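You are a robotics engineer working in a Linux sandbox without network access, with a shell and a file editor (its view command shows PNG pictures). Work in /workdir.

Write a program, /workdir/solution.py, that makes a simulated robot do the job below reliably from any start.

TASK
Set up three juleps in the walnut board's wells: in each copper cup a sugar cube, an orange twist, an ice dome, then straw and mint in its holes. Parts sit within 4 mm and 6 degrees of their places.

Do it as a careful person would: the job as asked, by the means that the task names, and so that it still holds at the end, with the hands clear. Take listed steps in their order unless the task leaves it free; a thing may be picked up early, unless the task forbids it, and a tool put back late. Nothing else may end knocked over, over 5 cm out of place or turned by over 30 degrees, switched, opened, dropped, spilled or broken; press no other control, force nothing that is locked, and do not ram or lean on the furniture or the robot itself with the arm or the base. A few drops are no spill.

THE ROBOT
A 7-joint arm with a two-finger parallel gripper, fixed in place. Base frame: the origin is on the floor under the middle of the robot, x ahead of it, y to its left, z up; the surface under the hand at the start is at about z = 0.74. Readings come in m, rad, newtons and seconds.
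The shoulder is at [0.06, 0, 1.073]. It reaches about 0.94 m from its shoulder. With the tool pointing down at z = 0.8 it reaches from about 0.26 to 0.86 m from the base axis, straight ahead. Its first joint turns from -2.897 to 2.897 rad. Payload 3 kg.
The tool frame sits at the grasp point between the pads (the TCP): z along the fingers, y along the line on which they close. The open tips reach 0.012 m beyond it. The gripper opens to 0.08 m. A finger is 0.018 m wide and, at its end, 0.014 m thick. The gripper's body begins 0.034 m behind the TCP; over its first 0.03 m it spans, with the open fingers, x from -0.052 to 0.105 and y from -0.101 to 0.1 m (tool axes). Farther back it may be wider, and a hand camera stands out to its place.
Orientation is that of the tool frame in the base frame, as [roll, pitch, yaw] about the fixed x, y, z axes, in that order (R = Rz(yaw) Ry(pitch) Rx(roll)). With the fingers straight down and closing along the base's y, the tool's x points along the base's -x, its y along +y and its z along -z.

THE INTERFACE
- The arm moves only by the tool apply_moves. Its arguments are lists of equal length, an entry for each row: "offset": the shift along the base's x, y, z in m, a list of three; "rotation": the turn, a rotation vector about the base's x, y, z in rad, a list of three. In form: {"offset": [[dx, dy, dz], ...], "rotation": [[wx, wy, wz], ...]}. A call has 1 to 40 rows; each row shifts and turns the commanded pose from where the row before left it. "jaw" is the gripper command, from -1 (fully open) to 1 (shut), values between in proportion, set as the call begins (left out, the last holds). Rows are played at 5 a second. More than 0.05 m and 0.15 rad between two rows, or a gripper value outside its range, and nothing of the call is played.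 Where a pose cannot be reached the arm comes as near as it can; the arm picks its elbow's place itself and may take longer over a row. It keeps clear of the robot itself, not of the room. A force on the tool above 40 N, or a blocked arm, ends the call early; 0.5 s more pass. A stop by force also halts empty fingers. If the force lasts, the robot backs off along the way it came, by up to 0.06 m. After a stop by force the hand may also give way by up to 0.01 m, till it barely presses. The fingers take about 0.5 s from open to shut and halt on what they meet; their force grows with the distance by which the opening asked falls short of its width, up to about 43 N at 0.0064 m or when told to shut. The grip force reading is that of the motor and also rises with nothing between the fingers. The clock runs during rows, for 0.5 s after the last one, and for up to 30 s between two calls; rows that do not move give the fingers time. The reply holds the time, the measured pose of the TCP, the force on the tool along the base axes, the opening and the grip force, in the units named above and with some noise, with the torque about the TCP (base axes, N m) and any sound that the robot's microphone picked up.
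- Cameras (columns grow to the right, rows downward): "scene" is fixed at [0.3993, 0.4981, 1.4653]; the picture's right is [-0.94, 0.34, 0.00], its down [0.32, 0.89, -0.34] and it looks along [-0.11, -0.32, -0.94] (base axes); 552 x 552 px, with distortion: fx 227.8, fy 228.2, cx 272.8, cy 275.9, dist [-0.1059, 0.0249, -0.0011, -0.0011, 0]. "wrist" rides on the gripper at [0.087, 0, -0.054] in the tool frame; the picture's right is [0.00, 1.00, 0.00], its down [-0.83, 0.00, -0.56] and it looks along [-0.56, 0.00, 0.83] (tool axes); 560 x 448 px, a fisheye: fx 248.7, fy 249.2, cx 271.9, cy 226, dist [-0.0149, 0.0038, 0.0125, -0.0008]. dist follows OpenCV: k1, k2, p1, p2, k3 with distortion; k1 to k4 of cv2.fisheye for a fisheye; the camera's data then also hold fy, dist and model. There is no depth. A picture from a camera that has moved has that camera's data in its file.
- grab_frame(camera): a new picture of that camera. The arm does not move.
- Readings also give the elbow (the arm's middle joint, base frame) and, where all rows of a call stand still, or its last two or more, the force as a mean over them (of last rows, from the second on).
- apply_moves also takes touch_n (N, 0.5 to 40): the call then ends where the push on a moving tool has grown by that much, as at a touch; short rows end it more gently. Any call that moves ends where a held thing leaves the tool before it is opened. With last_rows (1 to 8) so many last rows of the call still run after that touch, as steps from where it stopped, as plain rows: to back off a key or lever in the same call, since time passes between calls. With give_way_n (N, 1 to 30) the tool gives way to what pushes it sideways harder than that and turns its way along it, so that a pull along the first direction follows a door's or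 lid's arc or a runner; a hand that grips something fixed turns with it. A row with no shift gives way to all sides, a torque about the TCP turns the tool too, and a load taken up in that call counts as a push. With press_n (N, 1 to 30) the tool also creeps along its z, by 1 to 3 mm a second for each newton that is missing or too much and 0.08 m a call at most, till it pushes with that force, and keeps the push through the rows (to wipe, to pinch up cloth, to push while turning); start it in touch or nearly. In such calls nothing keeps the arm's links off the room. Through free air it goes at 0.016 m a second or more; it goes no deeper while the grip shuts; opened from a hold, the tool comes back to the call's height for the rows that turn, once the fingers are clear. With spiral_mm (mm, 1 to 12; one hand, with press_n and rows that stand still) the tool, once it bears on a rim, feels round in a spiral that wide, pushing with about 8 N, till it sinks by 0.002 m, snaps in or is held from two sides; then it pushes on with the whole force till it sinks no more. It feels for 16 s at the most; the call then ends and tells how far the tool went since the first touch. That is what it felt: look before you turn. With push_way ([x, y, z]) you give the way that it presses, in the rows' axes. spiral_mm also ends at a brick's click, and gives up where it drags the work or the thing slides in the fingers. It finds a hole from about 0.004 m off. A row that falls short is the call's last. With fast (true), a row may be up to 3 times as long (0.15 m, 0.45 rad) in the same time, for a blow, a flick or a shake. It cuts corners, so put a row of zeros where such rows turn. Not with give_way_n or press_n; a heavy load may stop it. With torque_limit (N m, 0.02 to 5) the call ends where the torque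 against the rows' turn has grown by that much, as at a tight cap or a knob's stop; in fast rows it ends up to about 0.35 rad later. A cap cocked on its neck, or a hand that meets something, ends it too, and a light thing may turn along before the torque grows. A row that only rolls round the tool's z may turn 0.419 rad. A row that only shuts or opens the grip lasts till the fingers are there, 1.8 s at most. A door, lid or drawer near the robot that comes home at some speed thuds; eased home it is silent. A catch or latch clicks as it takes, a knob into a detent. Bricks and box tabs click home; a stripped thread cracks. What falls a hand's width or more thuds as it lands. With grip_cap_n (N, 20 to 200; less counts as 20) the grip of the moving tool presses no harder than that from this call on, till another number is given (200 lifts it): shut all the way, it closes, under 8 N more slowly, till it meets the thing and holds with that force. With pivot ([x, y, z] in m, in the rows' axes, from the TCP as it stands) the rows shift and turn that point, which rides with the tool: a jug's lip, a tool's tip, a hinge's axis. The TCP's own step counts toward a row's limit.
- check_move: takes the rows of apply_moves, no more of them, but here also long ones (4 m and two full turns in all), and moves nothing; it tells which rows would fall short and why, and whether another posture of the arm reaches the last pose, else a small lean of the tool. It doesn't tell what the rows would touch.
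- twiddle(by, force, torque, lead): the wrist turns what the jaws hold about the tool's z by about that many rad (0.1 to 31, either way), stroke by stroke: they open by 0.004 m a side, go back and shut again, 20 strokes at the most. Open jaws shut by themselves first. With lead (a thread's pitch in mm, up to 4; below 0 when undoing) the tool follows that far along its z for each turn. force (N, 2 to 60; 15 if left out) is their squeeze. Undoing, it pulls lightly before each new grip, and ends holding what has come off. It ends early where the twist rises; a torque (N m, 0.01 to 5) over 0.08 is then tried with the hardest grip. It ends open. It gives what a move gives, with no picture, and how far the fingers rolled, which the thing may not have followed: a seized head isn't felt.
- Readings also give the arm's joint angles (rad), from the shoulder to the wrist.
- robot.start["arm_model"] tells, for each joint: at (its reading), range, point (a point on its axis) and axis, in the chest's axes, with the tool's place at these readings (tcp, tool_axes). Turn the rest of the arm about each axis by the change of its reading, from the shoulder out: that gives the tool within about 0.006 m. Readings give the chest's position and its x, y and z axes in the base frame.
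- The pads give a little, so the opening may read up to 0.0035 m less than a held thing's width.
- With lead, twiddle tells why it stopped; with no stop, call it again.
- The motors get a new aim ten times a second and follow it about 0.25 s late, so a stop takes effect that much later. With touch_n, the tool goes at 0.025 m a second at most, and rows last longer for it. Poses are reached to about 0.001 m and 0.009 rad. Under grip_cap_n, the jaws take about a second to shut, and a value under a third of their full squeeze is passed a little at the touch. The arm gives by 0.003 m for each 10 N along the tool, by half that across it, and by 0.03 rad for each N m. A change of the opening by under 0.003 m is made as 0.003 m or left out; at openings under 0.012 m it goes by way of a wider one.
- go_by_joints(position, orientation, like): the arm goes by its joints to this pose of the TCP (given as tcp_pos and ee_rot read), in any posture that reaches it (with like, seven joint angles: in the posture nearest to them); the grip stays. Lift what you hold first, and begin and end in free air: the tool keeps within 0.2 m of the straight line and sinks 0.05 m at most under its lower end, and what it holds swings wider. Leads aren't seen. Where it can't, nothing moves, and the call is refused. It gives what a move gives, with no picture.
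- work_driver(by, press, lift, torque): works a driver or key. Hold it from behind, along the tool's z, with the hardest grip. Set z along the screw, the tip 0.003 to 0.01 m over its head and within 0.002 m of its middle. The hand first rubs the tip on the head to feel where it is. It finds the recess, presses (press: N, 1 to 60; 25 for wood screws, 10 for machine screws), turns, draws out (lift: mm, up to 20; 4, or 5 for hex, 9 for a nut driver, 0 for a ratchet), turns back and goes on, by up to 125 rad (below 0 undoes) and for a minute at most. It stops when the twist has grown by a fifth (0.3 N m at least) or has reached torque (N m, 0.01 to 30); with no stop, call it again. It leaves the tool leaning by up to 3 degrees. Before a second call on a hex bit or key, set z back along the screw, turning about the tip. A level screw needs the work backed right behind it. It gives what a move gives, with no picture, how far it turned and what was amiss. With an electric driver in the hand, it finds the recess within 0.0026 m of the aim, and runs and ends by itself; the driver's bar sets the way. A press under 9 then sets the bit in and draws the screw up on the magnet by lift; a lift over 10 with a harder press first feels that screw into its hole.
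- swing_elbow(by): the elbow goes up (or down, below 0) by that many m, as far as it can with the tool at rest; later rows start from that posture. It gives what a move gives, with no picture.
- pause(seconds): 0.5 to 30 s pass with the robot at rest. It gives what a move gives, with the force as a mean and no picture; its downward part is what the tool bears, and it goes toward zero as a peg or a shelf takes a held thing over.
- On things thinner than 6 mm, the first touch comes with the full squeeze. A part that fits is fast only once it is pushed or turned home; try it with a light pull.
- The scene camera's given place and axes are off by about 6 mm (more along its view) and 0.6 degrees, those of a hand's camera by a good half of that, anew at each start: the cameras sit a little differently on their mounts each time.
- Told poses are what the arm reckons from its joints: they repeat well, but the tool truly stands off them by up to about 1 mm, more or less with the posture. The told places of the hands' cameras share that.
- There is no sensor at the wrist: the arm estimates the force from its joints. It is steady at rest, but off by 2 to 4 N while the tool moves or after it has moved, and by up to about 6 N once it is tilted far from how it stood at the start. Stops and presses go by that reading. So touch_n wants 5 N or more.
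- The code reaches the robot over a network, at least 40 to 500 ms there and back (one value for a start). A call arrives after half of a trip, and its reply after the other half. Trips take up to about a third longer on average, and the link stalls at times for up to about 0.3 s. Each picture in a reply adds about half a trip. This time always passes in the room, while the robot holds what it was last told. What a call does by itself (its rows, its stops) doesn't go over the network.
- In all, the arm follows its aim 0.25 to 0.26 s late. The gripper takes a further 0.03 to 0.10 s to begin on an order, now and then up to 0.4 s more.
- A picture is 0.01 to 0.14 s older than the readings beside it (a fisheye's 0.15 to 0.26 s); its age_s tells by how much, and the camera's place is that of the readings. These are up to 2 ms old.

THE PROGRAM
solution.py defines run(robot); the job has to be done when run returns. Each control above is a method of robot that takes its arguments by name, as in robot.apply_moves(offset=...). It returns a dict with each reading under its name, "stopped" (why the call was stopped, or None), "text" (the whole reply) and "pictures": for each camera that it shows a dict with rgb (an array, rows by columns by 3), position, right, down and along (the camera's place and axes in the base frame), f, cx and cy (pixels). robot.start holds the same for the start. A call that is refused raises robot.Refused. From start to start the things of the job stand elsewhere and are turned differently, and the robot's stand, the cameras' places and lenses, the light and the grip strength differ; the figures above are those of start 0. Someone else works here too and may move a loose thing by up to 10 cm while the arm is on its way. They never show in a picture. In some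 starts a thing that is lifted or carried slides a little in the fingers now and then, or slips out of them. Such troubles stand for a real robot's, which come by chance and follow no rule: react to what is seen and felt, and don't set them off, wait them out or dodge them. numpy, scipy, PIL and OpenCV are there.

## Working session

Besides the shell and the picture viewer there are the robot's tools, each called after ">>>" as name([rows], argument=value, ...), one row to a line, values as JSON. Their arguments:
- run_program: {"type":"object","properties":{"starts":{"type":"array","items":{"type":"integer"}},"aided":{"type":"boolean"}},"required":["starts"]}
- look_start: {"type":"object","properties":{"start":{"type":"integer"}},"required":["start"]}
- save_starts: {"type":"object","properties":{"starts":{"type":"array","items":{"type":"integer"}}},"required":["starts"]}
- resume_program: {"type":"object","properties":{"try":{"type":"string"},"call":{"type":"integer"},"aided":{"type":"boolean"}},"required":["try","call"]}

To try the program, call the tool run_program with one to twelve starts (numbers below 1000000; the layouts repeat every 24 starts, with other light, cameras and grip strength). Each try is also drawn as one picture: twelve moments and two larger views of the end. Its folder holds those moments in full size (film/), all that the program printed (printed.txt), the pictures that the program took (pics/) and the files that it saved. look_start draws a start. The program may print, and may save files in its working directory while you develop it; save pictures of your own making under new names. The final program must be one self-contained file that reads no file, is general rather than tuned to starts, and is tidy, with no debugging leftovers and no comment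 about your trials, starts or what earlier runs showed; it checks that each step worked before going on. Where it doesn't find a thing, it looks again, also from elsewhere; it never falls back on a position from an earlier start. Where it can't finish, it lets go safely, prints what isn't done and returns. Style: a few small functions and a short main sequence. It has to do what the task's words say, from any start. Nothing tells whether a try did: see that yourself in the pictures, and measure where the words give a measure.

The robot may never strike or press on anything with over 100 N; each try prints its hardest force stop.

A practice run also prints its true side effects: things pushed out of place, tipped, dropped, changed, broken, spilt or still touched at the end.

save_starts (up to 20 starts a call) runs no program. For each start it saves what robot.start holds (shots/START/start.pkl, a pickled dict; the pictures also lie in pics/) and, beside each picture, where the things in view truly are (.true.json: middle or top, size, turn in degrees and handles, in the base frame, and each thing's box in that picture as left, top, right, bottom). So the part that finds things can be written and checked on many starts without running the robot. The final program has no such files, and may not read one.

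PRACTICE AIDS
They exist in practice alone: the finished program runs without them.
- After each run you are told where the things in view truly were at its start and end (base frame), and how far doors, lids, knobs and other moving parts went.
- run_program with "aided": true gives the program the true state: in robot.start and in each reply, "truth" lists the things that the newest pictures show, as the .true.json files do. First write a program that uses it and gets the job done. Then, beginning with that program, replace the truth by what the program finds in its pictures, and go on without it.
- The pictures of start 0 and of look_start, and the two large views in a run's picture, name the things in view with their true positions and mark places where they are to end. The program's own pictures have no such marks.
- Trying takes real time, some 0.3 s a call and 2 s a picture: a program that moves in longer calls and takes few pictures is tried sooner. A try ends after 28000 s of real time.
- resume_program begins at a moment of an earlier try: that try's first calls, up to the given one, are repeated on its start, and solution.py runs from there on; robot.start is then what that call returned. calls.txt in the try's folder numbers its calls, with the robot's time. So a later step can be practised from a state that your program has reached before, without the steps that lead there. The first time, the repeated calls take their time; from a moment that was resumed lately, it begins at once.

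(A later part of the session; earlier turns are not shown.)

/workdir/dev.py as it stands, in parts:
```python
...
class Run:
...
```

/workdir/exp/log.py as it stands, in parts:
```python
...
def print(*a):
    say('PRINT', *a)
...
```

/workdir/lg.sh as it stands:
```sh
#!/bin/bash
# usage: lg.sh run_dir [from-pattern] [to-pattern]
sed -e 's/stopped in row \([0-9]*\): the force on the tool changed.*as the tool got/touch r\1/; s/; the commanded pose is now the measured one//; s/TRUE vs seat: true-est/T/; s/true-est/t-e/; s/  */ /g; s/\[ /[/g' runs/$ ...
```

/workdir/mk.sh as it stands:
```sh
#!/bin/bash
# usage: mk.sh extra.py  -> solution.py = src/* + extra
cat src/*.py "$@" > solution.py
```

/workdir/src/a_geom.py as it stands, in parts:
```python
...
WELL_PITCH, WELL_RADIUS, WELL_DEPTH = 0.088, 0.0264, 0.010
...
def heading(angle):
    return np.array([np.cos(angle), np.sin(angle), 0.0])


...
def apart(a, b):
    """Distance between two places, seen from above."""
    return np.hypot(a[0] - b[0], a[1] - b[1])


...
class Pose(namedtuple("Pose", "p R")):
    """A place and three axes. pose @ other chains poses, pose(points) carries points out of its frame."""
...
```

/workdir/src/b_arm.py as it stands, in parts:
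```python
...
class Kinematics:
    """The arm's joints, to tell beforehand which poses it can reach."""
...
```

```bash
cd /workdir && for s in 100 101 102 103 104 105 106 107 108 109 110 111; do echo "=== $s"; grep -E "PRINT|Traceback|END|SOUND" runs/043_start$s/log.txt | awk '{$2="";print}' | cut -c1-90 | awk '{k=$0; sub(/^[0-9]+ +/,"",k); sub(/PRINT /,"",k); if(k!=p){printf "%s%s %s", (n>1?" x"n"; ":"; "), $1, k; n=1} else n++; p=k} END{print ""}'; done
```

```text
=== 100
; 218 a copper cup caught on a rim x6; 486 a copper cup isn't where it was; 486 a copper cup is out of reach; 486 not done: the copper cup of julep 1; 874 not done: the sugar cube of julep 1; 953 not done: the orange twist of julep 1; 1031 not done: the ice dome of julep 1; 1203 a straw doesn't hang as it should; 1239 a straw isn't where it was x3; 1308 there is no room to lay a mint stalk out x14; 1308 not done: the mint stalk of julep 2; 1308 not done: the straw of julep 1; 1308 not done: the mint stalk of julep 1; 1310 END real 2226
=== 101
; 190 a copper cup caught on a rim; 238 the arm was stopped on its way; 282 a copper cup caught on a rim; 324 the arm was stopped on its way; 375 a copper cup caught on a rim x4; 550 the arm was stopped on its way x3; 694 a copper cup caught on a rim x2; 784 the arm was stopped on its way; 784 not done: the copper cup of julep 3; 787 a copper cup slipped from the fingers; 891 a copper cup caught on a rim; 917 the arm was stopped on its way x2; 975 a copper cup didn't arrive in its place; 1001 the arm met something on its way; 1049 a copper cup caught on a rim x5; 1283 the arm was stopped on its way x2; 1316 not done: the copper cup of julep 2; 1319 a copper cup slipped from the fingers; 1393 no copper cup can be found; 1393 not done: the copper cup of julep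 1; 1393 not done: the sugar cube of julep 3; 1393 not done: the sugar cube of julep 2; 1393 not done: the sugar cube of julep 1; 1393 not done: the orange twist of julep 3; 1393 not done: the orange twist of julep 2; 1393 not done: the orange twist of julep 1; 1393 not done: the ice dome of julep 3; 1393 not done: the ice dome of julep 2; 1393 not done: the ice dome of julep 1; 1393 not done: the straw of julep 3; 1393 not done: the mint stalk of julep 3; 1393 not done: the straw of julep 2; 1393 not done: the mint stalk of julep 2; 1393 not done: the straw of julep 1; 1393 not done: the mint stalk of julep 1; 1395 END real 2168
=== 102
; 1007 a mint stalk isn't where it was; 1088 the arm was stopped on its way; 1169 a mint stalk is out of reach x14; 1169 not done: the mint stalk of julep 1; 1173 END real 2036
=== 103
; 102 a copper cup isn't where it was; 232 a copper cup caught on a rim; 855 the fingers missed a straw; 971 there is no room to stand a mint stalk up x13; 1121 not done: the mint stalk of julep 3; 1207 the fingers met something beside a mint stalk x3; 1536 the arm was stopped on its way; 1566 END real 2424
=== 104
; 175 a copper cup isn't where it was; 223 a copper cup caught on a rim; 400 a sugar cube is out of reach; 400 not done: the sugar cube of julep 1; 468 a orange twist is out of reach; 468 not done: the orange twist of julep 1; 653 the fingers met something beside a mint stalk x3; 1409 not done: the mint stalk of julep 2; 1474 a mint stalk is out of reach x14; 1474 not done: the mint stalk of julep 1; 1476 END real 2521
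=== 105
; 1528 there is no room to lay a mint stalk out x13; 1528 not done: the mint stalk of julep 3; 1573 there is no room to lay a mint stalk out x14; 1573 not done: the mint stalk of julep 2; 1677 there is no room to lay a mint stalk out x14; 1677 not done: the mint stalk of julep 1; 1679 END real 2376
=== 106
; 121 a copper cup caught on a rim x3; 789 a ice dome didn't arrive in its place; 851 no ice dome can be found; 851 not done: the ice dome of julep 1; 865 a straw isn't where it was x2; 970 a mint stalk isn't where it was; 1034 there is no room to stand a mint stalk up x12; 1173 not done: the mint stalk of julep 3; 1257 a straw didn't arrive in its place x2; 1446 no straw can be found; 1446 not done: the straw of julep 2; 1527 a mint stalk didn't arrive in its place; 1544 a mint stalk isn't where it was; 1564 the fingers missed a mint stalk x2; 1660 a mint stalk didn't arrive in its place; 1660 there is no room to lay a mint stalk out x5; 1660 not done: the mint stalk of julep 2; 1660 not done: the straw of julep 1; 1660 not done: the mint stalk of julep 1; 1662 END real 2452
=== 107
; 117 a copper cup caught on a rim x3; 237 a copper cup isn't where it was; 315 a copper cup caught on a rim x4; 478 a copper cup slipped from the fingers; 525 a copper cup caught on a rim x5; 812 no copper cup can be found; 812 not done: the copper cup of julep 1; 1356 not done: the sugar cube of julep 1; 1422 not done: the orange twist of julep 1; 1473 the fingers met something beside a ice dome; 1487 a ice dome isn't where it was; 1524 not done: the ice dome of julep 1; 1540 a straw isn't where it was x2; 1914 a straw doesn't find its hole x2; 2137 no straw can be found; 2137 not done: the straw of julep 2; 2153 the fingers met something beside a mint stalk x3; 2199 the fingers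 missed a mint stalk; 2213 a mint stalk isn't where it was; 2226 the fingers met something beside a mint stalk x3; 2270 the arm was stopped on its way; 2284 a mint stalk isn't where it was; 2284 a mint stalk is out of reach x4; 2284 not done: the mint stalk of julep 2; 2284 not done: the straw of julep 1; 2284 not done: the mint stalk of julep 1; 2288 END real 3051
=== 108
; 710 a straw isn't where it was x8; 878 a straw doesn't hang as it should; 911 a straw isn't where it was x2; 1098 a straw doesn't hang as it should; 1177 no straw can be found; 1177 not done: the straw of julep 2; 1194 the fingers missed a mint stalk; 1208 a mint stalk isn't where it was; 1404 no straw can be found; 1404 not done: the straw of julep 1; 1404 a mint stalk is out of reach x14; 1404 not done: the mint stalk of julep 1; 1406 END real 2191
=== 109
; 1142 a ice dome slipped from the fingers; 1215 no ice dome can be found; 1215 not done: the ice dome of julep 1; 1325 a mint stalk isn't where it was; 1340 the fingers missed a mint stalk; 1354 a mint stalk isn't where it was; 1372 the fingers missed a mint stalk; 1386 a mint stalk isn't where it was; 1401 the fingers missed a mint stalk x2; 1520 a straw isn't where it was; 1633 a mint stalk isn't where it was; 1745 not done: the straw of julep 1; 1745 not done: the mint stalk of julep 1; 1747 END real 2681
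=== 110
; 269 a sugar cube isn't where it was; 723 a straw didn't arrive in its place; 814 the fingers missed a straw x3; 1365 no straw can be found; 1365 not done: the straw of julep 1; 1384 the fingers met something beside a mint stalk x2; 1535 END real 2355
=== 111
; 1347 a mint stalk slipped from the fingers; 1447 END real 2262
```

```bash
cd /workdir && ./lg.sh 043_start101 | head -90
```

```text
140  survey mount [5.9 0.5 5.6 4.6 2.3 -8.1] [('cup', 3), ('cube', 3), ('twist', 2), ('dome', 2), ('straw', 3), ('mint', 3)] board 1
140  FIT copper cup 2
140  plan [744.1 345.3 795.5] 0.0 tilt 0.00
140  plan [521.9 360.9 795.8] 0.0 tilt 0.00
140  plan [607.4 339.8 794.9] 0.0 tilt 0.00
149  close t-e [2.1 0.3 -10.3] yaw 6 tilt 0
152  CALL swing_elbow time_s: 210.9 tcp_pos: [0.7433, 0.3449, 0.8742] ee_rot: [-3.138, -0.002, -3.14] contact_force: [0.4,
163  held fetch off [-1.4 0.3 9.3] tilt 0/0 yaw 6 w 59.2 f 17.8 level [-1.6 -0.7]
165  held set_in/measure_load off [-1.8 -0.5 10. ] tilt 0/0 yaw 6 w 59.2 f 18.4 level [-0.7 -0.4]
165  fit_cup q 1.00 moved [-0.7 0.6 -0. ] t-e [-0.8 -1.4 -10. ] yaw 6 tilt 0
167  held set_in off [-1.3 -0.3 9.8] tilt 1/0 yaw 5 w 59.2 f 18.4 level [0.3 0.7]
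169  settle [-0.4 0. ]
170  STOP set_in touch r1 [2.2, 0.5, -0.9] [0.5646, 0.0377, 0.8462]
172  held set_in off [-1.6 -0.5 9.3] tilt 1/0 yaw 5 w 59.2 f 17.8 level [2.3 0.8]
175  held set_in/measure_load off [-1.9 -0.1 9.3] tilt 1/0 yaw 5 w 59.2 f 18.2 level [2.2 2.8]
175  fit_cup q 1.00 moved [-0.4 -0.7 0. ] t-e [0.1 -1.5 -9.4] yaw 5 tilt 1
177  held set_in off [-1.4 -0.7 9.1] tilt 1/0 yaw 6 w 59.2 f 18.0 level [-1.8 5.6]
186  settle [0.4 -0.3]
187  STOP set_in touch r1 [1.2, 0.3, 1.4] [0.5651, 0.0371, 0.8519]
189  held set_in off [-2.4 0.1 5.8] tilt 2/0 yaw -7 w 58.7 f 16.6 level [-3.7 1.6]
190  PRINT a copper cup caught on a rim
194  plan [742.8 343.1 797.4] 0.0 tilt 0.00
194  plan [521.9 360.9 795.8] 0.0 tilt 0.00
194  plan [607.4 339.8 794.9] 0.0 tilt 0.00
203  close t-e [0.1 -0.4 -9.8] yaw -7 tilt 0
214  held fetch off [0.3 -0.2 9. ] tilt 0/0 yaw -7 w 58.8 f 18.0 level [-2.9 2.5]
216  held set_in/measure_load off [0.2 -1.2 8.8] tilt 0/0 yaw -7 w 58.8 f 17.8 level [1.2 -1.6]
216  fit_cup q 1.00 moved [0.9 -0.5 0. ] t-e [-0.9 -0.2 -8.8] yaw -7 tilt 0
218  held set_in off [-0.5 -0.5 9.3] tilt 0/0 yaw -7 w 58.8 f 18.2 level [5.4 2.3]
227  settle [-0.4 -0.2]
228  STOP set_in touch r1 [1.2, -0.8, 1.8] [0.5641, 0.0382, 0.845]
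230  held set_in off [0.5 -0.5 9.1] tilt 0/0 yaw -7 w 58.8 f 17.6 level [-3.4 -7.8]
233  held set_in/measure_load off [0.6 -0.6 9.1] tilt 1/0 yaw -7 w 58.8 f 17.7 level [-0.6 2.3]
233  fit_cup q 1.00 moved [1.8 -0.4 -0. ] t-e [-0.4 -0.3 -9.1] yaw -7 tilt 1
235  held set_in off [-0.4 -0.2 8.8] tilt 1/0 yaw -7 w 58.8 f 17.9 level [-0.4 7.3]
238  PRINT the arm was stopped on its way
243  plan [742.8 343.1 797.4] 0.0 tilt 0.00
243  plan [520.2 361.6 796. ] 0.0 tilt 0.00
243  plan [607.4 339.8 794.9] 0.0 tilt 0.00
250  close t-e [-1.2 -0. -9.4] yaw 5 tilt 0
261  held fetch off [1. -0.9 9.2] tilt 0/0 yaw 5 w 59.3 f 17.5 level [5.6 -0.5]
263  held set_in/measure_load off [1.3 -1. 8.9] tilt 1/0 yaw 4 w 59.3 f 18.2 level [-1.5 -3.6]
263  fit_cup q 1.00 moved [1.3 -0.8 0. ] t-e [-0.5 0.8 -8.9] yaw 4 tilt 1
265  held set_in off [-0. -0.8 8.4] tilt 1/0 yaw 4 w 59.3 f 18.3 level [3.4 -1.5]
267  settle [-0.1 -0.2]
268  STOP set_in touch r1 [0.3, -1.1, 1.5] [0.564, 0.0385, 0.845]
270  held set_in off [0.1 -0.2 8.2] tilt 0/0 yaw 4 w 59.2 f 18.5 level [4.4 -1.4]
273  held set_in/measure_load off [1. -0.7 8.2] tilt 1/0 yaw 5 w 59.2 f 18.4 level [-2.7 -1.5]
273  fit_cup q 1.00 moved [0.6 -0.2 -0. ] t-e [-0.5 0.6 -8.2] yaw 5 tilt 1
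275  held set_in off [0.4 0. 8. ] tilt 1/0 yaw 5 w 59.2 f 18.4 level [-2.9 -2. ]
278  settle [-0. -0.4]
279  STOP set_in touch r1 [0.4, -1.9, 0.7] [0.5641, 0.0384, 0.8445]
281  held set_in off [0.6 -1.3 7.6] tilt 1/0 yaw 5 w 59.2 f 18.6 level [-3.9 -2. ]
282  PRINT a copper cup caught on a rim
286  plan [742.8 343.1 797.4] 0.0 tilt 0.00
286  plan [520.2 361.6 796. ] 0.0 tilt 0.00
286  plan [606.6 340.3 796.9] 0.0 tilt 0.00
293  close t-e [-1.4 -0. -9.2] yaw 5 tilt 0
296  CALL swing_elbow time_s: 399.2 tcp_pos: [0.6069, 0.3396, 0.8723] ee_rot: [-3.142, -0.005, -3.136] contact_force: [0.6
307  held fetch off [0.7 0.3 9. ] tilt 0/0 yaw 5 w 59.2 f 17.9 level [-1.6 -1.2]
309  held set_in/measure_load off [1.1 -0. 8.1] tilt 0/0 yaw 4 w 59.2 f 18.2 level [0.8 -0.6]
309  fit_cup q 1.00 moved [1.3 0.8 0. ] t-e [-0.3 0.6 -8.1] yaw 4 tilt 0
311  held set_in off [0.2 -0.6 8.3] tilt 1/0 yaw 4 w 59.2 f 17.5 level [5.1 3.1]
313  settle [0. -0.3]
314  STOP set_in touch r1 [1.5, 0.6, 1.1] [0.564, 0.0376, 0.8444]
316  held set_in off [0.2 -0.8 7.8] tilt 1/0 yaw 5 w 59.2 f 17.9 level [5.1 3.1]
319  held set_in/measure_load off [0.3 -0.9 7.5] tilt 1/0 yaw 5 w 59.2 f 17.5 level [-2.9 1. ]
319  fit_cup q 1.00 moved [-0.2 -0.2 0. ] t-e [-0.8 0.3 -7.5] yaw 5 tilt 1
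321  held set_in off [0.3 -0.2 7.5] tilt 1/0 yaw 5 w 59.2 f 18.0 level [-3.2 -0.6]
324  PRINT the arm was stopped on its way
329  plan [742.8 343.1 797.4] 0.0 tilt 0.00
329  plan [520.2 361.6 796. ] 0.0 tilt 0.00
329  plan [607.2 338.9 795.7] 0.0 tilt 0.00
336  close t-e [-0.9 -0.9 -8.9] yaw 6 tilt 0
347  held fetch off [0.9 -0.1 8.7] tilt 0/0 yaw 6 w 59.2 f 17.6 level [3.6 -1.6]
349  held set_in/measure_load off [0.7 -0.7 7.8] tilt 0/0 yaw 5 w 59.2 f 17.6 level [4.4 -3.5]
349  fit_cup q 1.00 moved [1.3 0.1 0. ] t-e [-0.7 0.2 -7.8] yaw 5 tilt 0
351  held set_in off [0.4 -0.4 8.4] tilt 0/1 yaw 5 w 59.2 f 17.9 level [9.5 -2.9]
354  settle [0.2 0.1]
355  STOP set_in touch r1 [0.3, 0.3, 1.4] [0.5634, 0.0372, 0.8436]
357  held set_in off [-0.2 -0.6 7.6] tilt 0/1 yaw 5 w 59.2 f 17.7 level [9.5 -2.9]
360  held set_in/measure_load off [0.6 -0.7 8.1] tilt 1/0 yaw 6 w 59.2 f 17.9 level [0.4 2.1]
360  fit_cup q 1.00 moved [-0. -0.2 0. ] t-e [-0.6 0.6 -8.1] yaw 6 tilt 1
362  held set_in off [0.5 -0.8 8.2] tilt 1/0 yaw 6 w 59.2 f 17.9 level [0.2 4.4]
371  settle [0.2 -0.5]
372  STOP set_in touch r1 [0.6, 0.6, 2.9] [0.564, 0.0385, 0.8438]
374  held set_in off [-0.1 -0.8 7.8] tilt 1/0 yaw 6 w 59.2 f 17.7 level [0.2 4.4]
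375  PRINT a copper cup caught on a rim
379  plan [742.8 343.1 797.4] 0.0 tilt 0.00
379  plan [520.2 361.6 796. ] 0.0 tilt 0.00
```

```bash
cd /workdir && ./lg.sh 043_start100 | head -110
```

```text
78  survey mount [2.4 -7.8 -9.9 2.2 2.1 11.7] [('cup', 3), ('cube', 3), ('twist', 3), ('dome', 3), ('straw', 3), ('mint', 3)] board -85
78  FIT copper cup 2
78  plan [77.5 783.1 787.6] 0.0 tilt 0.00
78  plan [188.9 844.3 787.5] 0.6 tilt 0.40
78  plan [-42.6 710.2 787.1] 0.0 tilt 0.00
87  close t-e [-1.6 -0.9 -0.7] yaw 5 tilt 0
91  CALL go_by_joints time_s: 151.3 tcp_pos: [0.0703, 0.4702, 1.0901] ee_rot: [-3.141, 0.003, 3.14] contact_force: [-2.1,
101  held fetch off [1.7 -1.1 -0.1] tilt 0/0 yaw 5 w 58.9 f 16.2 level [3.6 0.5]
103  held set_in/measure_load off [-0.6 -1. -0.3] tilt 0/0 yaw 6 w 58.9 f 17.4 level [1.6 -3.5]
103  fit_cup q 1.00 moved [-0.2 0. -0. ] t-e [-1.1 0.3 0.3] yaw 6 tilt 0
105  held set_in off [-0.6 -0.5 -0.9] tilt 0/0 yaw 6 w 58.9 f 16.6 level [-0.5 -2.1]
110  settle [-0. -0.1]
113  held set_in off [-0.9 -1.1 -0.3] tilt 0/0 yaw 5 w 58.9 f 16.4 level [-1.3 -1.4]
122  inspect copper cup 2 T [-1.5 -0.2 -0.5] yaw 5 tilt 0 | seen foot [-0.1 -0.2 -0. ] mid [-0.1 -0.2 -0. ] yaw -4.5 tilt 0.0 q 0.90
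122  FIT copper cup 1
122  plan [188.9 844.3 787.5] 0.5 tilt 0.40
122  plan [-42.6 710.2 787.1] 0.0 tilt 0.00
129  close t-e [-2.3 -1.5 -1.1] yaw 3 tilt 0
132  CALL swing_elbow time_s: 212.2 tcp_pos: [-0.0416, 0.7109, 0.8648] ee_rot: [3.142, -0.002, -2.88] contact_force: [-0.6
143  held fetch off [2.2 0. 1.1] tilt 0/0 yaw 3 w 58.0 f 17.0 level [-0.5 0.2]
148  held set_in/measure_load off [0. -1.3 0.6] tilt 0/0 yaw 2 w 58.0 f 16.1 level [-1.3 -3.6]
148  fit_cup q 1.00 moved [0.3 0. 0. ] t-e [-1.1 0.8 -0.6] yaw 2 tilt 0
152  held set_in off [-0.7 -1.6 -0.2] tilt 0/0 yaw 2 w 58.0 f 17.3 level [-2.9 -2.8]
158  settle [0.1 -0.5]
159  STOP set_in touch r1 [-1.2, -1.1, 2.0] [0.1378, 0.5695, 0.836]
161  held set_in off [-0.7 -1.8 -0.2] tilt 0/0 yaw 2 w 58.0 f 20.9 level [-2.9 -2.8]
170  inspect copper cup 1 T [-1.6 -0.2 -0.5] yaw 2 tilt 0 | seen foot [-0.2 0.3 -0.4] mid [-0.2 0.3 -0.4] yaw -4.5 tilt 0.0 q 0.84
170  FIT copper cup 0
170  plan [188.9 844.3 787.5] 0.5 tilt 0.40
174  CALL go_by_joints time_s: 282.4 tcp_pos: [0.1591, 0.4599, 1.0908] ee_rot: [3.111, -0.295, 1.581] contact_force: [-1.1,
180  close t-e [-2.2 0.1 -0.5] yaw 3 tilt 0
183  CALL swing_elbow time_s: 300.3 tcp_pos: [0.1896, 0.8263, 0.8596] ee_rot: [3.138, 0.398, -1.576] contact_force: [-0.7,
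195  held fetch off [0.1 1.6 -0.3] tilt 1/0 yaw 3 w 57.7 f 16.5 level [1. -1.5]
197  held set_in/measure_load off [-1.2 -0.7 -0.3] tilt 1/0 yaw 3 w 57.7 f 16.8 level [-2.1 2.6]
197  fit_cup q 1.00 moved [-2.1 1.3 0.9] t-e [-1.2 0.5 0.7] yaw 2 tilt 1
199  held set_in off [-0.9 -1.2 -0.7] tilt 1/0 yaw 2 w 57.7 f 16.9 level [-1.5 1.2]
202  settle [0.3 -0. ]
203  STOP set_in touch r1 [-0.7, -1.1, 1.8] [0.1942, 0.6359, 0.8439]
205  held set_in off [-0.6 -1. -0.8] tilt 1/0 yaw 2 w 57.3 f 21.0 level [1.1 2. ]
208  held set_in/measure_load off [-0.8 -0.2 -0.9] tilt 1/0 yaw 2 w 57.3 f 20.6 level [-1.5 1.2]
208  fit_cup q 1.00 moved [-0.7 0.7 0.3] t-e [-0.5 0.2 1.2] yaw 2 tilt 1
210  held set_in off [-0.3 -1.8 -1.5] tilt 2/0 yaw 2 w 57.3 f 20.7 level [-3.1 -2.5]
214  settle [0.1 -0.2]
215  STOP set_in touch r1 [-1.5, -1.2, -0.3] [0.1946, 0.6365, 0.8438]
217  held set_in off [-0.5 -1.8 -0.9] tilt 1/0 yaw 2 w 57.3 f 20.6 level [-3.1 -2.5]
218  PRINT a copper cup caught on a rim
222  plan [189.6 844.2 787.8] 0.5 tilt 0.40
229  close t-e [-2.3 -0.4 -0.7] yaw 1 tilt 0
232  CALL swing_elbow time_s: 381.6 tcp_pos: [0.1921, 0.8265, 0.8611] ee_rot: [-3.14, 0.4, -1.574] contact_force: [0.1, 1.
243  held fetch off [0.7 1.4 0.2] tilt 0/0 yaw 1 w 57.3 f 16.9 level [0.5 0.5]
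245  held set_in/measure_load off [-0.9 -1.3 0.1] tilt 0/0 yaw 1 w 57.3 f 16.2 level [-0.7 2. ]
245  fit_cup q 1.00 moved [-1.6 0.4 0.7] t-e [-1.4 0.6 0.3] yaw 1 tilt 0
247  held set_in off [-0.3 -1.2 -0.4] tilt 1/0 yaw 1 w 57.3 f 17.0 level [2.2 -0. ]
249  settle [0.3 0.1]
250  STOP set_in touch r1 [-0.9, -2.6, 3.0] [0.1944, 0.6359, 0.845]
252  held set_in off [0.2 -1.7 -0.8] tilt 1/0 yaw 1 w 57.3 f 20.9 level [2.6 0.8]
255  held set_in/measure_load off [-0.2 -1. -0.2] tilt 1/0 yaw 1 w 57.3 f 21.3 level [0.4 0.8]
255  fit_cup q 1.00 moved [-0.1 0.6 0.1] t-e [-1.3 0.5 0.3] yaw 1 tilt 1
257  held set_in off [0. -1.9 -0.7] tilt 1/0 yaw 2 w 57.3 f 21.3 level [-1.3 -3.2]
260  settle [0.4 0.2]
261  STOP set_in touch r1 [1.3, -1.8, 2.8] [0.1946, 0.6362, 0.845]
263  held set_in off [-0.1 -2. -0.7] tilt 1/0 yaw 2 w 57.3 f 21.0 level [-1.3 -3.2]
264  PRINT a copper cup caught on a rim
268  plan [192.3 841.7 788.1] 0.5 tilt 0.40
275  close t-e [-2.4 0.2 -0.4] yaw 1 tilt 0
286  held fetch off [0.1 1.7 -0.7] tilt 0/0 yaw 1 w 57.3 f 16.9 level [0.4 -5.2]
288  held set_in/measure_load off [-1.1 -1.2 0.1] tilt 1/0 yaw 1 w 57.3 f 16.4 level [-1.6 2.4]
288  fit_cup q 1.00 moved [-1.7 1.1 0.7] t-e [-1.6 0.5 0.3] yaw 0 tilt 1
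290  held set_in off [0.5 -1.3 -0.4] tilt 1/0 yaw 0 w 57.3 f 17.2 level [-3. 4.9]
295  settle [0.2 -0.3]
296  STOP set_in touch r1 [-0.3, 1.0, 2.8] [0.1954, 0.6378, 0.8452]
298  held set_in off [-0.4 -0.9 -0.7] tilt 1/0 yaw 0 w 57.3 f 16.7 level [-3.8 3.2]
301  held set_in/measure_load off [-0.2 -1.3 -0.9] tilt 1/0 yaw 0 w 57.3 f 16.6 level [2.3 -2.7]
301  fit_cup q 1.00 moved [-0.6 0.5 0.2] t-e [-1.3 1.1 0.9] yaw 0 tilt 1
303  held set_in off [-0.7 -1.5 -1.3] tilt 2/0 yaw 0 w 57.3 f 16.5 level [-1. 2.2]
305  settle [-0.1 0.1]
306  STOP set_in touch r1 [-0.2, -3.1, 1.5] [0.1956, 0.6373, 0.8448]
308  held set_in off [-0.3 -1.4 -1.2] tilt 2/0 yaw 0 w 57.3 f 21.4 level [-2.6 -1.2]
309  PRINT a copper cup caught on a rim
313  plan [195.6 841. 787.4] 0.5 tilt 0.40
322  close t-e [-2.2 -0.2 -0.8] yaw 1 tilt 0
333  held fetch off [-0. 0.9 -0. ] tilt 0/0 yaw 0 w 57.3 f 16.9 level [0.2 -0.5]
337  held set_in/measure_load off [-0.7 -1.5 -0.4] tilt 0/0 yaw 0 w 57.3 f 17.3 level [-0.8 -1.2]
337  fit_cup q 1.00 moved [-1.6 0.6 0.7] t-e [-1.5 1. 0.6] yaw 0 tilt 0
339  held set_in off [-0.1 -2. -0.3] tilt 1/0 yaw 0 w 57.3 f 17.2 level [0.1 -1.2]
341  settle [-0.2 -0. ]
342  STOP set_in touch r1 [-0.6, 0.1, 1.0] [0.1952, 0.6373, 0.8452]
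344  held set_in off [-0.2 -1.9 -0.4] tilt 1/0 yaw 0 w 57.3 f 16.5 level [2.3 -1.2]
347  held set_in/measure_load off [-0.1 -0.7 -1. ] tilt 1/0 yaw 0 w 57.3 f 17.0 level [-4.6 5.1]
347  fit_cup q 1.00 moved [-0.1 0.3 0. ] t-e [-0.7 0.6 1. ] yaw 0 tilt 1
349  held set_in off [-0.3 -1.7 -1.1] tilt 1/0 yaw 0 w 57.3 f 16.7 level [-7.5 2.8]
354  settle [-0. 0.2]
355  STOP set_in touch r1 [-0.7, 0.6, 1.8] [0.1955, 0.6387, 0.8452]
357  held set_in off [-0.7 -0.8 -0.2] tilt 1/0 yaw 1 w 57.3 f 21.1 level [-4.8 1.5]
358  PRINT a copper cup caught on a rim
363  plan [197.1 838.7 788.3] 0.5 tilt 0.40
370  close t-e [-1.9 -0.2 -0.6] yaw 0 tilt 0
381  held fetch off [-0.1 0.9 0. ] tilt 0/0 yaw -1 w 57.3 f 16.8 level [0.2 6.1]
383  held set_in/measure_load off [-1. -2.1 0.2] tilt 0/1 yaw -1 w 57.3 f 16.6 level [0. -8.8]
383  fit_cup q 1.00 moved [-1.8 -0.2 0.7] t-e [-1.8 0.8 0.1] yaw -1 tilt 0
385  held set_in off [-0.1 -1.5 0.1] tilt 1/0 yaw -0 w 57.3 f 16.4 level [-3.4 -6.1]
387  settle [0. 0.3]
388  STOP set_in touch r1 [0.0, 0.2, 1.9] [0.1946, 0.6369, 0.8455]
390  held set_in off [-0.6 -1.4 -0.4] tilt 1/0 yaw -0 w 57.3 f 16.6 level [-3.4 -6.1]
393  held set_in/measure_load off [-0.5 -1.6 0.2] tilt 1/0 yaw -1 w 57.3 f 17.1 level [3.9 -0.3]
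393  fit_cup q 1.00 moved [-0.6 -0.1 0.2] t-e [-1.6 0.4 -0. ] yaw -1 tilt 1
395  held set_in off [-0.3 -1. -0.3] tilt 2/0 yaw -1 w 57.3 f 16.3 level [3. -3.2]
402  settle [-0. -0.3]
403  STOP set_in touch r1 [-1.6, -1.8, 2.1] [0.1948, 0.6369, 0.8458]
405  held set_in off [-0.7 -1.2 -0.5] tilt 1/0 yaw -1 w 57.3 f 16.9 level [3.8 -1.5]
```

```bash
cd /workdir && cat > t35.py <<'E'
from dev import *
# cup insertion: true offsets against outcome
for name in sorted(os.path.basename(os.path.dirname(x)) for x in glob.glob('/workdir/runs/04[3]_*/log.pkl')):
    r=Run(name); F=r.F
    B=None
    for i,f in enumerate(F):
        for t in f['truth']:
            if 'walnut' in t['name'] : B=t
        if f['load']=='copper cup' and f['tag'].endswith('set_in') and i+1<len(F) and F[i+1]['tag'].endswith('set_in') and F[i+1]['load']:
            g=F[i+1]; w=f['step'][1]
            seat=Pose(*r.L['seats'][('copper cup',w)])
            wells=[np.array(B['centre'])+heading(np.radians(B['yaw']))*k*WELL_PITCH for k in(-1,0,1)]
            W=min(wells,key=lambda p:apart(p,seat.p))
            c=min([t for t in g['truth'] if 'copper' in t['name']],key=lambda t:apart(t['centre'],g['p']),default=None)
            if c is None: continue
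            d=(np.array(c['centre'])-W)*1e3
            yaw=Kinematics.split
            print(name,w,'call',g['call'],'cup-well',d[:2],'|%.1f|'%np.hypot(*d[:2]),'z %.1f'%(c['centre'][2]*1e3-799),'tilt',c['tilt'],'seat err',(seat.p-W)[:2]*1e3,'tooltilt %.1f'%np.arccos(-g['R'][2,2]), 'y',g['R'][:2,1])
print(B)
E
python3 t35.py
```

```text
043_start100 2 call 113 cup-well [ 0.73 -0.59] |0.9| z 1.0 tilt 0 seat err [ 2.24 -0.34] tooltilt 0.0 y [ 0.76 -0.65]
043_start100 1 call 161 cup-well [0. 1.] |1.0| z 1.0 tilt 0 seat err [1.62 0.19] tooltilt 0.0 y [ 0.76 -0.65]
043_start100 0 call 205 cup-well [-0.73  0.59] |0.9| z 10.0 tilt 1 seat err [1.   0.73] tooltilt 0.4 y [ 0.9  -0.43]
043_start100 0 call 217 cup-well [-0.73  1.59] |1.7| z 10.0 tilt 1 seat err [1.   0.73] tooltilt 0.4 y [ 0.9  -0.43]
043_start100 0 call 252 cup-well [-0.73  1.59] |1.7| z 10.0 tilt 1 seat err [1.   0.73] tooltilt 0.4 y [ 0.9  -0.43]
043_start100 0 call 263 cup-well [-0.73  1.59] |1.7| z 10.0 tilt 1 seat err [1.   0.73] tooltilt 0.4 y [ 0.9  -0.43]
043_start100 0 call 298 cup-well [0.27 1.59] |1.6| z 10.0 tilt 1 seat err [1.   0.73] tooltilt 0.4 y [ 0.9  -0.43]
043_start100 0 call 308 cup-well [0.27 1.59] |1.6| z 10.0 tilt 2 seat err [1.   0.73] tooltilt 0.4 y [ 0.9  -0.43]
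043_start100 0 call 344 cup-well [-0.73  1.59] |1.7| z 10.0 tilt 1 seat err [1.   0.73] tooltilt 0.4 y [ 0.9  -0.43]
043_start100 0 call 357 cup-well [0.27 1.59] |1.6| z 10.0 tilt 1 seat err [1.   0.73] tooltilt 0.4 y [ 0.9  -0.43]
043_start100 0 call 390 cup-well [-0.73  0.59] |0.9| z 10.0 tilt 1 seat err [1.   0.73] tooltilt 0.4 y [ 0.9  -0.43]
043_start100 0 call 405 cup-well [-0.73  0.59] |0.9| z 10.0 tilt 1 seat err [1.   0.73] tooltilt 0.4 y [ 0.9  -0.43]
043_start100 0 call 440 cup-well [0.27 1.59] |1.6| z 10.0 tilt 1 seat err [1.   0.73] tooltilt 0.4 y [ 0.9  -0.43]
043_start100 0 call 455 cup-well [0.27 1.59] |1.6| z 10.0 tilt 1 seat err [1.   0.73] tooltilt 0.4 y [ 0.9  -0.43]
043_start101 2 call 172 cup-well [ 0.46 -1.01] |1.1| z 1.0 tilt 1 seat err [ 0.4  -0.05] tooltilt 0.0 y [1.   0.01]
043_start101 2 call 189 cup-well [ 0.46 -4.01] |4.0| z 10.0 tilt 2 seat err [ 0.4  -0.05] tooltilt 0.0 y [1.   0.01]
043_start101 2 call 230 cup-well [-0.54  0.99] |1.1| z 1.0 tilt 0 seat err [ 0.4  -0.05] tooltilt 0.0 y [1.   0.01]
043_start101 2 call 270 cup-well [ 0.46 -0.01] |0.5| z 1.0 tilt 0 seat err [ 0.4  -0.05] tooltilt 0.0 y [1.   0.02]
043_start101 2 call 281 cup-well [-0.54 -0.01] |0.5| z 1.0 tilt 1 seat err [ 0.4  -0.05] tooltilt 0.0 y [1.   0.01]
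043_start101 2 call 316 cup-well [-0.54 -0.01] |0.5| z 1.0 tilt 1 seat err [ 0.4  -0.05] tooltilt 0.0 y [1.   0.01]
043_start101 2 call 357 cup-well [ 1. -1.] |1.4| z 1.0 tilt 0 seat err [ 1.94 -0.03] tooltilt 0.0 y [1.   0.01]
043_start101 2 call 374 cup-well [ 1. -0.] |1.0| z 1.0 tilt 1 seat err [ 1.94 -0.03] tooltilt 0.0 y [1.   0.01]
043_start101 2 call 409 cup-well [ 2. -0.] |2.0| z 1.0 tilt 1 seat err [ 1.94 -0.03] tooltilt 0.0 y [1.   0.02]
043_start101 2 call 418 cup-well [ 1. -0.] |1.0| z 1.0 tilt 1 seat err [ 1.94 -0.03] tooltilt 0.0 y [1.   0.01]
043_start101 2 call 459 cup-well [ 1. -1.] |1.4| z 1.0 tilt 1 seat err [ 1.94 -0.03] tooltilt 0.0 y [1.   0.01]
043_start101 2 call 468 cup-well [ 2. -1.] |2.2| z 1.0 tilt 1 seat err [ 1.94 -0.03] tooltilt 0.0 y [1.   0.01]
043_start101 2 call 506 cup-well [ 1. -0.] |1.0| z 1.0 tilt 1 seat err [ 1.94 -0.03] tooltilt 0.0 y [1. 0.]
043_start101 2 call 517 cup-well [2. 1.] |2.2| z 1.0 tilt 1 seat err [ 1.94 -0.03] tooltilt 0.0 y [1.   0.01]
043_start101 2 call 594 cup-well [ 3. -1.] |3.2| z 11.0 tilt 2 seat err [ 1.94 -0.03] tooltilt 0.0 y [1.   0.01]
043_start101 2 call 675 cup-well [ 1. -0.] |1.0| z 1.0 tilt 0 seat err [ 1.94 -0.03] tooltilt 0.0 y [1.   0.01]
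043_start101 2 call 693 cup-well [ 0. -2.] |2.0| z 10.0 tilt 2 seat err [ 1.94 -0.03] tooltilt 0.0 y [1.   0.02]
043_start101 2 call 732 cup-well [1. 1.] |1.4| z 1.0 tilt 1 seat err [ 1.94 -0.03] tooltilt 0.0 y [1.   0.01]
043_start101 2 call 748 cup-well [ 2. -1.] |2.2| z 10.0 tilt 3 seat err [ 1.94 -0.03] tooltilt 0.0 y [1.   0.01]
043_start101 1 call 829 cup-well [ 0. -3.] |3.0| z 12.0 tilt 5 seat err [ 1.03 -0.04] tooltilt 0.0 y [1.   0.01]
043_start101 1 call 845 cup-well [2. 2.] |2.8| z 10.0 tilt 3 seat err [ 1.03 -0.04] tooltilt 0.2 y [1.   0.01]
043_start101 1 call 876 cup-well [ 0. -1.] |1.0| z 1.0 tilt 0 seat err [ 1.03 -0.04] tooltilt 0.0 y [1.   0.01]
043_start101 1 call 890 cup-well [0. 0.] |0.0| z 1.0 tilt 1 seat err [ 1.03 -0.04] tooltilt 0.0 y [1.   0.01]
043_start101 1 call 946 cup-well [ 1. -2.] |2.2| z 1.0 tilt 1 seat err [ 1.03 -1.04] tooltilt 0.1 y [0.99 0.02]
043_start101 1 call 1038 cup-well [ 0. -1.] |1.0| z 1.0 tilt 0 seat err [ 1.03 -1.04] tooltilt 0.0 y [1.   0.01]
043_start101 1 call 1048 cup-well [ 1. -1.] |1.4| z 2.0 tilt 1 seat err [ 1.03 -1.04] tooltilt 0.0 y [1.   0.01]
043_start101 1 call 1087 cup-well [ 0. -4.] |4.0| z 10.0 tilt 2 seat err [ 1.03 -1.04] tooltilt 0.0 y [1.   0.01]
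043_start101 1 call 1100 cup-well [ 2. -4.] |4.5| z 10.0 tilt 1 seat err [ 1.03 -1.04] tooltilt 0.0 y [1.   0.02]
043_start101 1 call 1140 cup-well [ 1. -1.] |1.4| z 10.0 tilt 3 seat err [ 1.03 -1.04] tooltilt 0.0 y [1.   0.01]
043_start101 1 call 1157 cup-well [1. 0.] |1.0| z 1.0 tilt 1 seat err [ 1.03 -1.04] tooltilt 0.0 y [1.   0.01]
043_start101 1 call 1193 cup-well [ 1. -1.] |1.4| z 2.0 tilt 1 seat err [ 1.03 -1.04] tooltilt 0.0 y [1.   0.01]
043_start101 1 call 1202 cup-well [ 1. -1.] |1.4| z 1.0 tilt 0 seat err [ 1.03 -1.04] tooltilt 0.0 y [1.   0.01]
043_start101 1 call 1239 cup-well [ 0. -1.] |1.0| z 2.0 tilt 1 seat err [ 1.03 -1.04] tooltilt 0.0 y [1.   0.01]
043_start101 1 call 1248 cup-well [ 1. -2.] |2.2| z 1.0 tilt 1 seat err [ 1.03 -1.04] tooltilt 0.0 y [1.   0.01]
043_start102 2 call 110 cup-well [0.95 0.07] |0.9| z 2.0 tilt 1 seat err [ 1.18 -0.55] tooltilt 0.0 y [ 0.03 -1.  ]
043_start102 1 call 153 cup-well [ 1. -1.] |1.4| z 1.0 tilt 1 seat err [ 1.2  -1.23] tooltilt 0.0 y [ 0.03 -1.  ]
043_start102 0 call 201 cup-well [ 1.05 -1.07] |1.5| z 2.0 tilt 0 seat err [ 1.22 -1.9 ] tooltilt 0.2 y [ 0.03 -1.  ]
043_start103 2 call 135 cup-well [-0.01 -0.46] |0.5| z 1.0 tilt 0 seat err [ 0.8  -0.88] tooltilt 0.0 y [ 0.02 -1.  ]
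043_start103 1 call 176 cup-well [1. 0.] |1.0| z 1.0 tilt 0 seat err [ 0.8  -0.92] tooltilt 0.0 y [ 0.01 -1.  ]
043_start103 0 call 216 cup-well [ 1.01 -0.54] |1.1| z 10.0 tilt 1 seat err [ 0.8  -0.96] tooltilt 0.0 y [ 0.02 -1.  ]
043_start103 0 call 231 cup-well [ 1.01 -1.54] |1.8| z 10.0 tilt 1 seat err [ 0.8  -0.96] tooltilt 0.0 y [ 0.01 -1.  ]
043_start103 0 call 268 cup-well [ 1.01 -0.54] |1.1| z 2.0 tilt 1 seat err [ 0.8  -0.96] tooltilt 0.0 y [ 0.02 -1.  ]
043_start104 2 call 104 cup-well [ 0.62 -0.21] |0.7| z 1.0 tilt 0 seat err [-0.18  0.54] tooltilt 0.0 y [0.2  0.98]
043_start104 1 call 139 cup-well [1. 0.] |1.0| z 1.0 tilt 1 seat err [-0.17  0.6 ] tooltilt 0.0 y [0.2  0.98]
043_start104 0 call 209 cup-well [-2.62  0.21] |2.6| z 11.0 tilt 1 seat err [-0.16  0.65] tooltilt 0.2 y [ 0.56 -0.83]
043_start104 0 call 222 cup-well [-1.62  0.21] |1.6| z 10.0 tilt 1 seat err [-0.16  0.65] tooltilt 0.2 y [ 0.56 -0.83]
043_start104 0 call 261 cup-well [-0.62  0.21] |0.7| z 10.0 tilt 0 seat err [-0.16  0.65] tooltilt 0.2 y [ 0.56 -0.83]
043_start104 0 call 272 cup-well [-0.62  0.21] |0.7| z 1.0 tilt 0 seat err [-0.16  0.65] tooltilt 0.2 y [ 0.56 -0.83]
043_start105 2 call 110 cup-well [-0.95  1.07] |1.4| z 1.0 tilt 1 seat err [-0.06  1.01] tooltilt 0.0 y [0.03 1.  ]
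043_start105 1 call 148 cup-well [0. 0.] |0.0| z 1.0 tilt 0 seat err [-0.08  0.4 ] tooltilt 0.0 y [0.03 1.  ]
043_start105 0 call 193 cup-well [-0.05 -1.07] |1.1| z 1.0 tilt 0 seat err [-0.1  -0.21] tooltilt 0.2 y [0.03 1.  ]
043_start106 2 call 110 cup-well [-0.66  0.72] |1.0| z 10.0 tilt 2 seat err [-0.24 -0.48] tooltilt 0.0 y [ 0.12 -0.99]
043_start106 2 call 120 cup-well [-1.66  0.72] |1.8| z 10.0 tilt 2 seat err [-0.24 -0.48] tooltilt 0.0 y [ 0.12 -0.99]
043_start106 2 call 153 cup-well [-0.66  0.72] |1.0| z 11.0 tilt 3 seat err [-0.24 -0.48] tooltilt 0.0 y [ 0.13 -0.99]
043_start106 2 call 163 cup-well [-0.66  0.72] |1.0| z 11.0 tilt 3 seat err [-0.24 -0.48] tooltilt 0.0 y [ 0.12 -0.99]
043_start106 2 call 197 cup-well [-0.66 -0.28] |0.7| z 1.0 tilt 1 seat err [-0.24 -0.48] tooltilt 0.0 y [ 0.12 -0.99]
043_start106 1 call 239 cup-well [0. 0.] |0.0| z 1.0 tilt 0 seat err [-0.25 -0.38] tooltilt 0.0 y [ 0.12 -0.99]
043_start106 0 call 280 cup-well [0.66 0.28] |0.7| z 10.0 tilt 1 seat err [-0.26 -0.28] tooltilt 0.0 y [ 0.12 -0.99]
043_start106 0 call 291 cup-well [-0.34  0.28] |0.4| z 10.0 tilt 2 seat err [-0.26 -0.28] tooltilt 0.0 y [ 0.12 -0.99]
043_start106 0 call 329 cup-well [-0.34  0.28] |0.4| z 1.0 tilt 1 seat err [-0.26 -0.28] tooltilt 0.0 y [ 0.13 -0.99]
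043_start107 2 call 107 cup-well [-0.3   2.13] |2.2| z 11.0 tilt 0 seat err [-0.31  1.52] tooltilt 0.0 y [0.69 0.72]
043_start107 2 call 116 cup-well [-1.3   2.13] |2.5| z 11.0 tilt 0 seat err [-0.31  1.52] tooltilt 0.0 y [0.69 0.72]
043_start107 2 call 155 cup-well [-0.3   1.13] |1.2| z 11.0 tilt 1 seat err [-0.31  1.52] tooltilt 0.0 y [0.7  0.72]
043_start107 2 call 164 cup-well [-0.3   2.13] |2.2| z 11.0 tilt 1 seat err [-0.31  1.52] tooltilt 0.0 y [0.69 0.72]
043_start107 2 call 199 cup-well [-1.3   2.13] |2.5| z 11.0 tilt 1 seat err [-0.31  1.52] tooltilt 0.0 y [0.7  0.72]
043_start107 2 call 208 cup-well [-1.3   2.13] |2.5| z 11.0 tilt 2 seat err [-0.31  1.52] tooltilt 0.0 y [0.69 0.72]
043_start107 2 call 268 cup-well [-1.3   2.13] |2.5| z 1.0 tilt 1 seat err [-0.31  1.52] tooltilt 0.0 y [0.69 0.72]
043_start107 1 call 304 cup-well [-2.  3.] |3.6| z 11.0 tilt 1 seat err [-0.3   1.53] tooltilt 0.0 y [0.69 0.72]
043_start107 1 call 314 cup-well [-1.  2.] |2.2| z 10.0 tilt 1 seat err [-0.3   1.53] tooltilt 0.0 y [0.7  0.72]
043_start107 1 call 346 cup-well [-1.  2.] |2.2| z 11.0 tilt 0 seat err [-0.3   1.53] tooltilt 0.0 y [0.7  0.72]
043_start107 1 call 362 cup-well [-1.  3.] |3.2| z 11.0 tilt 1 seat err [-0.3   1.53] tooltilt 0.0 y [0.69 0.72]
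043_start107 1 call 398 cup-well [-1.  2.] |2.2| z 11.0 tilt 0 seat err [-0.3   1.53] tooltilt 0.0 y [0.69 0.72]
043_start107 1 call 409 cup-well [-1.  2.] |2.2| z 10.0 tilt 1 seat err [-0.3   1.53] tooltilt 0.0 y [0.69 0.72]
043_start107 1 call 441 cup-well [-1.  2.] |2.2| z 11.0 tilt 1 seat err [-0.3   1.53] tooltilt 0.0 y [0.69 0.72]
043_start107 1 call 454 cup-well [-1.  3.] |3.2| z 11.0 tilt 0 seat err [-0.3   1.53] tooltilt 0.0 y [0.69 0.72]
043_start107 1 call 514 cup-well [-1.  2.] |2.2| z 10.0 tilt 1 seat err [-0.3   1.53] tooltilt 0.0 y [0.69 0.72]
043_start107 1 call 524 cup-well [-1.  3.] |3.2| z 11.0 tilt 1 seat err [-0.3   1.53] tooltilt 0.0 y [0.69 0.72]
043_start107 1 call 559 cup-well [-1.  2.] |2.2| z 11.0 tilt 1 seat err [-0.3   1.53] tooltilt 0.0 y [0.69 0.72]
043_start107 1 call 570 cup-well [-1.  2.] |2.2| z 11.0 tilt 1 seat err [-0.3   1.53] tooltilt 0.0 y [0.69 0.72]
043_start107 1 call 601 cup-well [-1.  2.] |2.2| z 11.0 tilt 0 seat err [-0.3   1.53] tooltilt 0.0 y [0.69 0.72]
043_start107 1 call 613 cup-well [-1.  2.] |2.2| z 11.0 tilt 0 seat err [-0.3   1.53] tooltilt 0.0 y [0.69 0.72]
043_start107 1 call 646 cup-well [-1.  2.] |2.2| z 11.0 tilt 1 seat err [-0.3   1.53] tooltilt 0.0 y [0.69 0.72]
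043_start107 1 call 655 cup-well [-1.  2.] |2.2| z 11.0 tilt 1 seat err [-0.3   1.53] tooltilt 0.0 y [0.69 0.72]
043_start107 1 call 690 cup-well [-1.  2.] |2.2| z 11.0 tilt 0 seat err [-0.3   1.53] tooltilt 0.0 y [0.69 0.72]
043_start107 1 call 706 cup-well [-1.  2.] |2.2| z 11.0 tilt 1 seat err [-0.3   1.53] tooltilt 0.0 y [0.7  0.71]
043_start107 1 call 741 cup-well [-1.  1.] |1.4| z 1.0 tilt 0 seat err [-0.3   1.53] tooltilt 0.0 y [0.69 0.72]
043_start108 2 call 103 cup-well [-0.88 -0.6 ] |1.1| z 1.0 tilt 1 seat err [-0.29  0.39] tooltilt 0.0 y [0.74 0.67]
043_start108 1 call 140 cup-well [0. 0.] |0.0| z 6.0 tilt 1 seat err [0.55 0.25] tooltilt 0.0 y [0.74 0.67]
043_start108 1 call 150 cup-well [0. 0.] |0.0| z 1.0 tilt 0 seat err [0.55 0.25] tooltilt 0.0 y [0.74 0.67]
043_start108 0 call 188 cup-well [-0.12 -0.4 ] |0.4| z 10.0 tilt 1 seat err [0.39 0.1 ] tooltilt 0.2 y [0.54 0.84]
043_start108 0 call 199 cup-well [-0.12 -0.4 ] |0.4| z 1.0 tilt 1 seat err [0.39 0.1 ] tooltilt 0.2 y [0.54 0.84]
043_start109 2 call 104 cup-well [ 0.73 -0.59] |0.9| z 11.0 tilt 1 seat err [ 0.35 -0.41] tooltilt 0.0 y [ 0.75 -0.66]
043_start109 2 call 116 cup-well [ 0.73 -0.59] |0.9| z 3.0 tilt 1 seat err [ 0.35 -0.41] tooltilt 0.0 y [ 0.75 -0.66]
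043_start109 1 call 155 cup-well [1. 0.] |1.0| z 1.0 tilt 0 seat err [ 0.29 -0.37] tooltilt 0.0 y [ 0.76 -0.65]
043_start109 0 call 202 cup-well [0.27 0.59] |0.6| z 1.0 tilt 1 seat err [ 0.24 -0.32] tooltilt 0.2 y [ 0.76 -0.65]
043_start110 2 call 107 cup-well [0.7  0.13] |0.7| z 1.0 tilt 1 seat err [ 0.76 -0.31] tooltilt 0.0 y [0.69 0.72]
043_start110 1 call 148 cup-well [1. 0.] |1.0| z 1.0 tilt 1 seat err [ 0.71 -0.36] tooltilt 0.0 y [0.69 0.72]
043_start110 0 call 194 cup-well [ 0.3  -0.13] |0.3| z 1.0 tilt 1 seat err [ 0.65 -0.42] tooltilt 0.6 y [1.   0.02]
043_start111 2 call 108 cup-well [-0.54  0.99] |1.1| z 1.0 tilt 0 seat err [0.23 0.6 ] tooltilt 0.0 y [1.   0.03]
043_start111 1 call 144 cup-well [0. 1.] |1.0| z 1.0 tilt 0 seat err [-0.19  0.59] tooltilt 0.0 y [1.   0.02]
043_start111 0 call 194 cup-well [-1.46  1.01] |1.8| z 1.0 tilt 1 seat err [-0.62  0.58] tooltilt 0.0 y [1.   0.03]
{'name': 'walnut serving board', 'centre': [0.562, 0.17, 0.751], 'size': [0.27, 0.095, 0.022], 'yaw': -89.0, 'tilt': 0, 'foot_top_z': [0.74, 0.762]}
```

```bash
cd /workdir && sed -n 100,112p runs/043_start107/calls.txt | cut -c1-150; ls exp; cat > exp/spiral.py <<'E'
def run(robot):
    def show(tag, r):
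        print(tag, r['text'][:700].replace('\n', ' | '))
        g = robot.grab_frame(camera='wrist')
        p = np.array(r['tcp_pos'])
        for t in g.get('truth', []):
            if ('copper' in t['name'] and apart(t['centre'], p) < 0.03) or 'walnut' in t['name']: print('    ', t)
    z = [[0, 0, 0]] * 3
    show('start', robot.apply_moves(offset=z, rotation=z))
    show('spiral', robot.apply_moves(offset=z, rotation=z, press_n=8, spiral_mm=5, push_way=[0, 0, -1]))
    show('rest', robot.apply_moves(offset=z, rotation=z))
E
./mk.sh exp/spiral.py
```

```text
100 140.5 s apply_moves
101 140.6 s grab_frame
102 143.8 s apply_moves
103 143.9 s grab_frame
104 144.7 s apply_moves
105 145.8 s apply_moves
106 147.0 s apply_moves
107 147.3 s grab_frame
108 148.2 s apply_moves
109 150.6 s apply_moves
110 150.7 s grab_frame
111 153.9 s apply_moves
112 154.0 s grab_frame
common.py
d1.py
d2.py
e1.py
e2.py
e3.py
e4.py
e5.py
e6.py
e7.py
h.py
l1.py
l2.py
l3.py
log.py
m1.py
m2.py
m3.py
m4.py
m5.py
s1.py
s2.py
s3.py
s4.py
x.py
```

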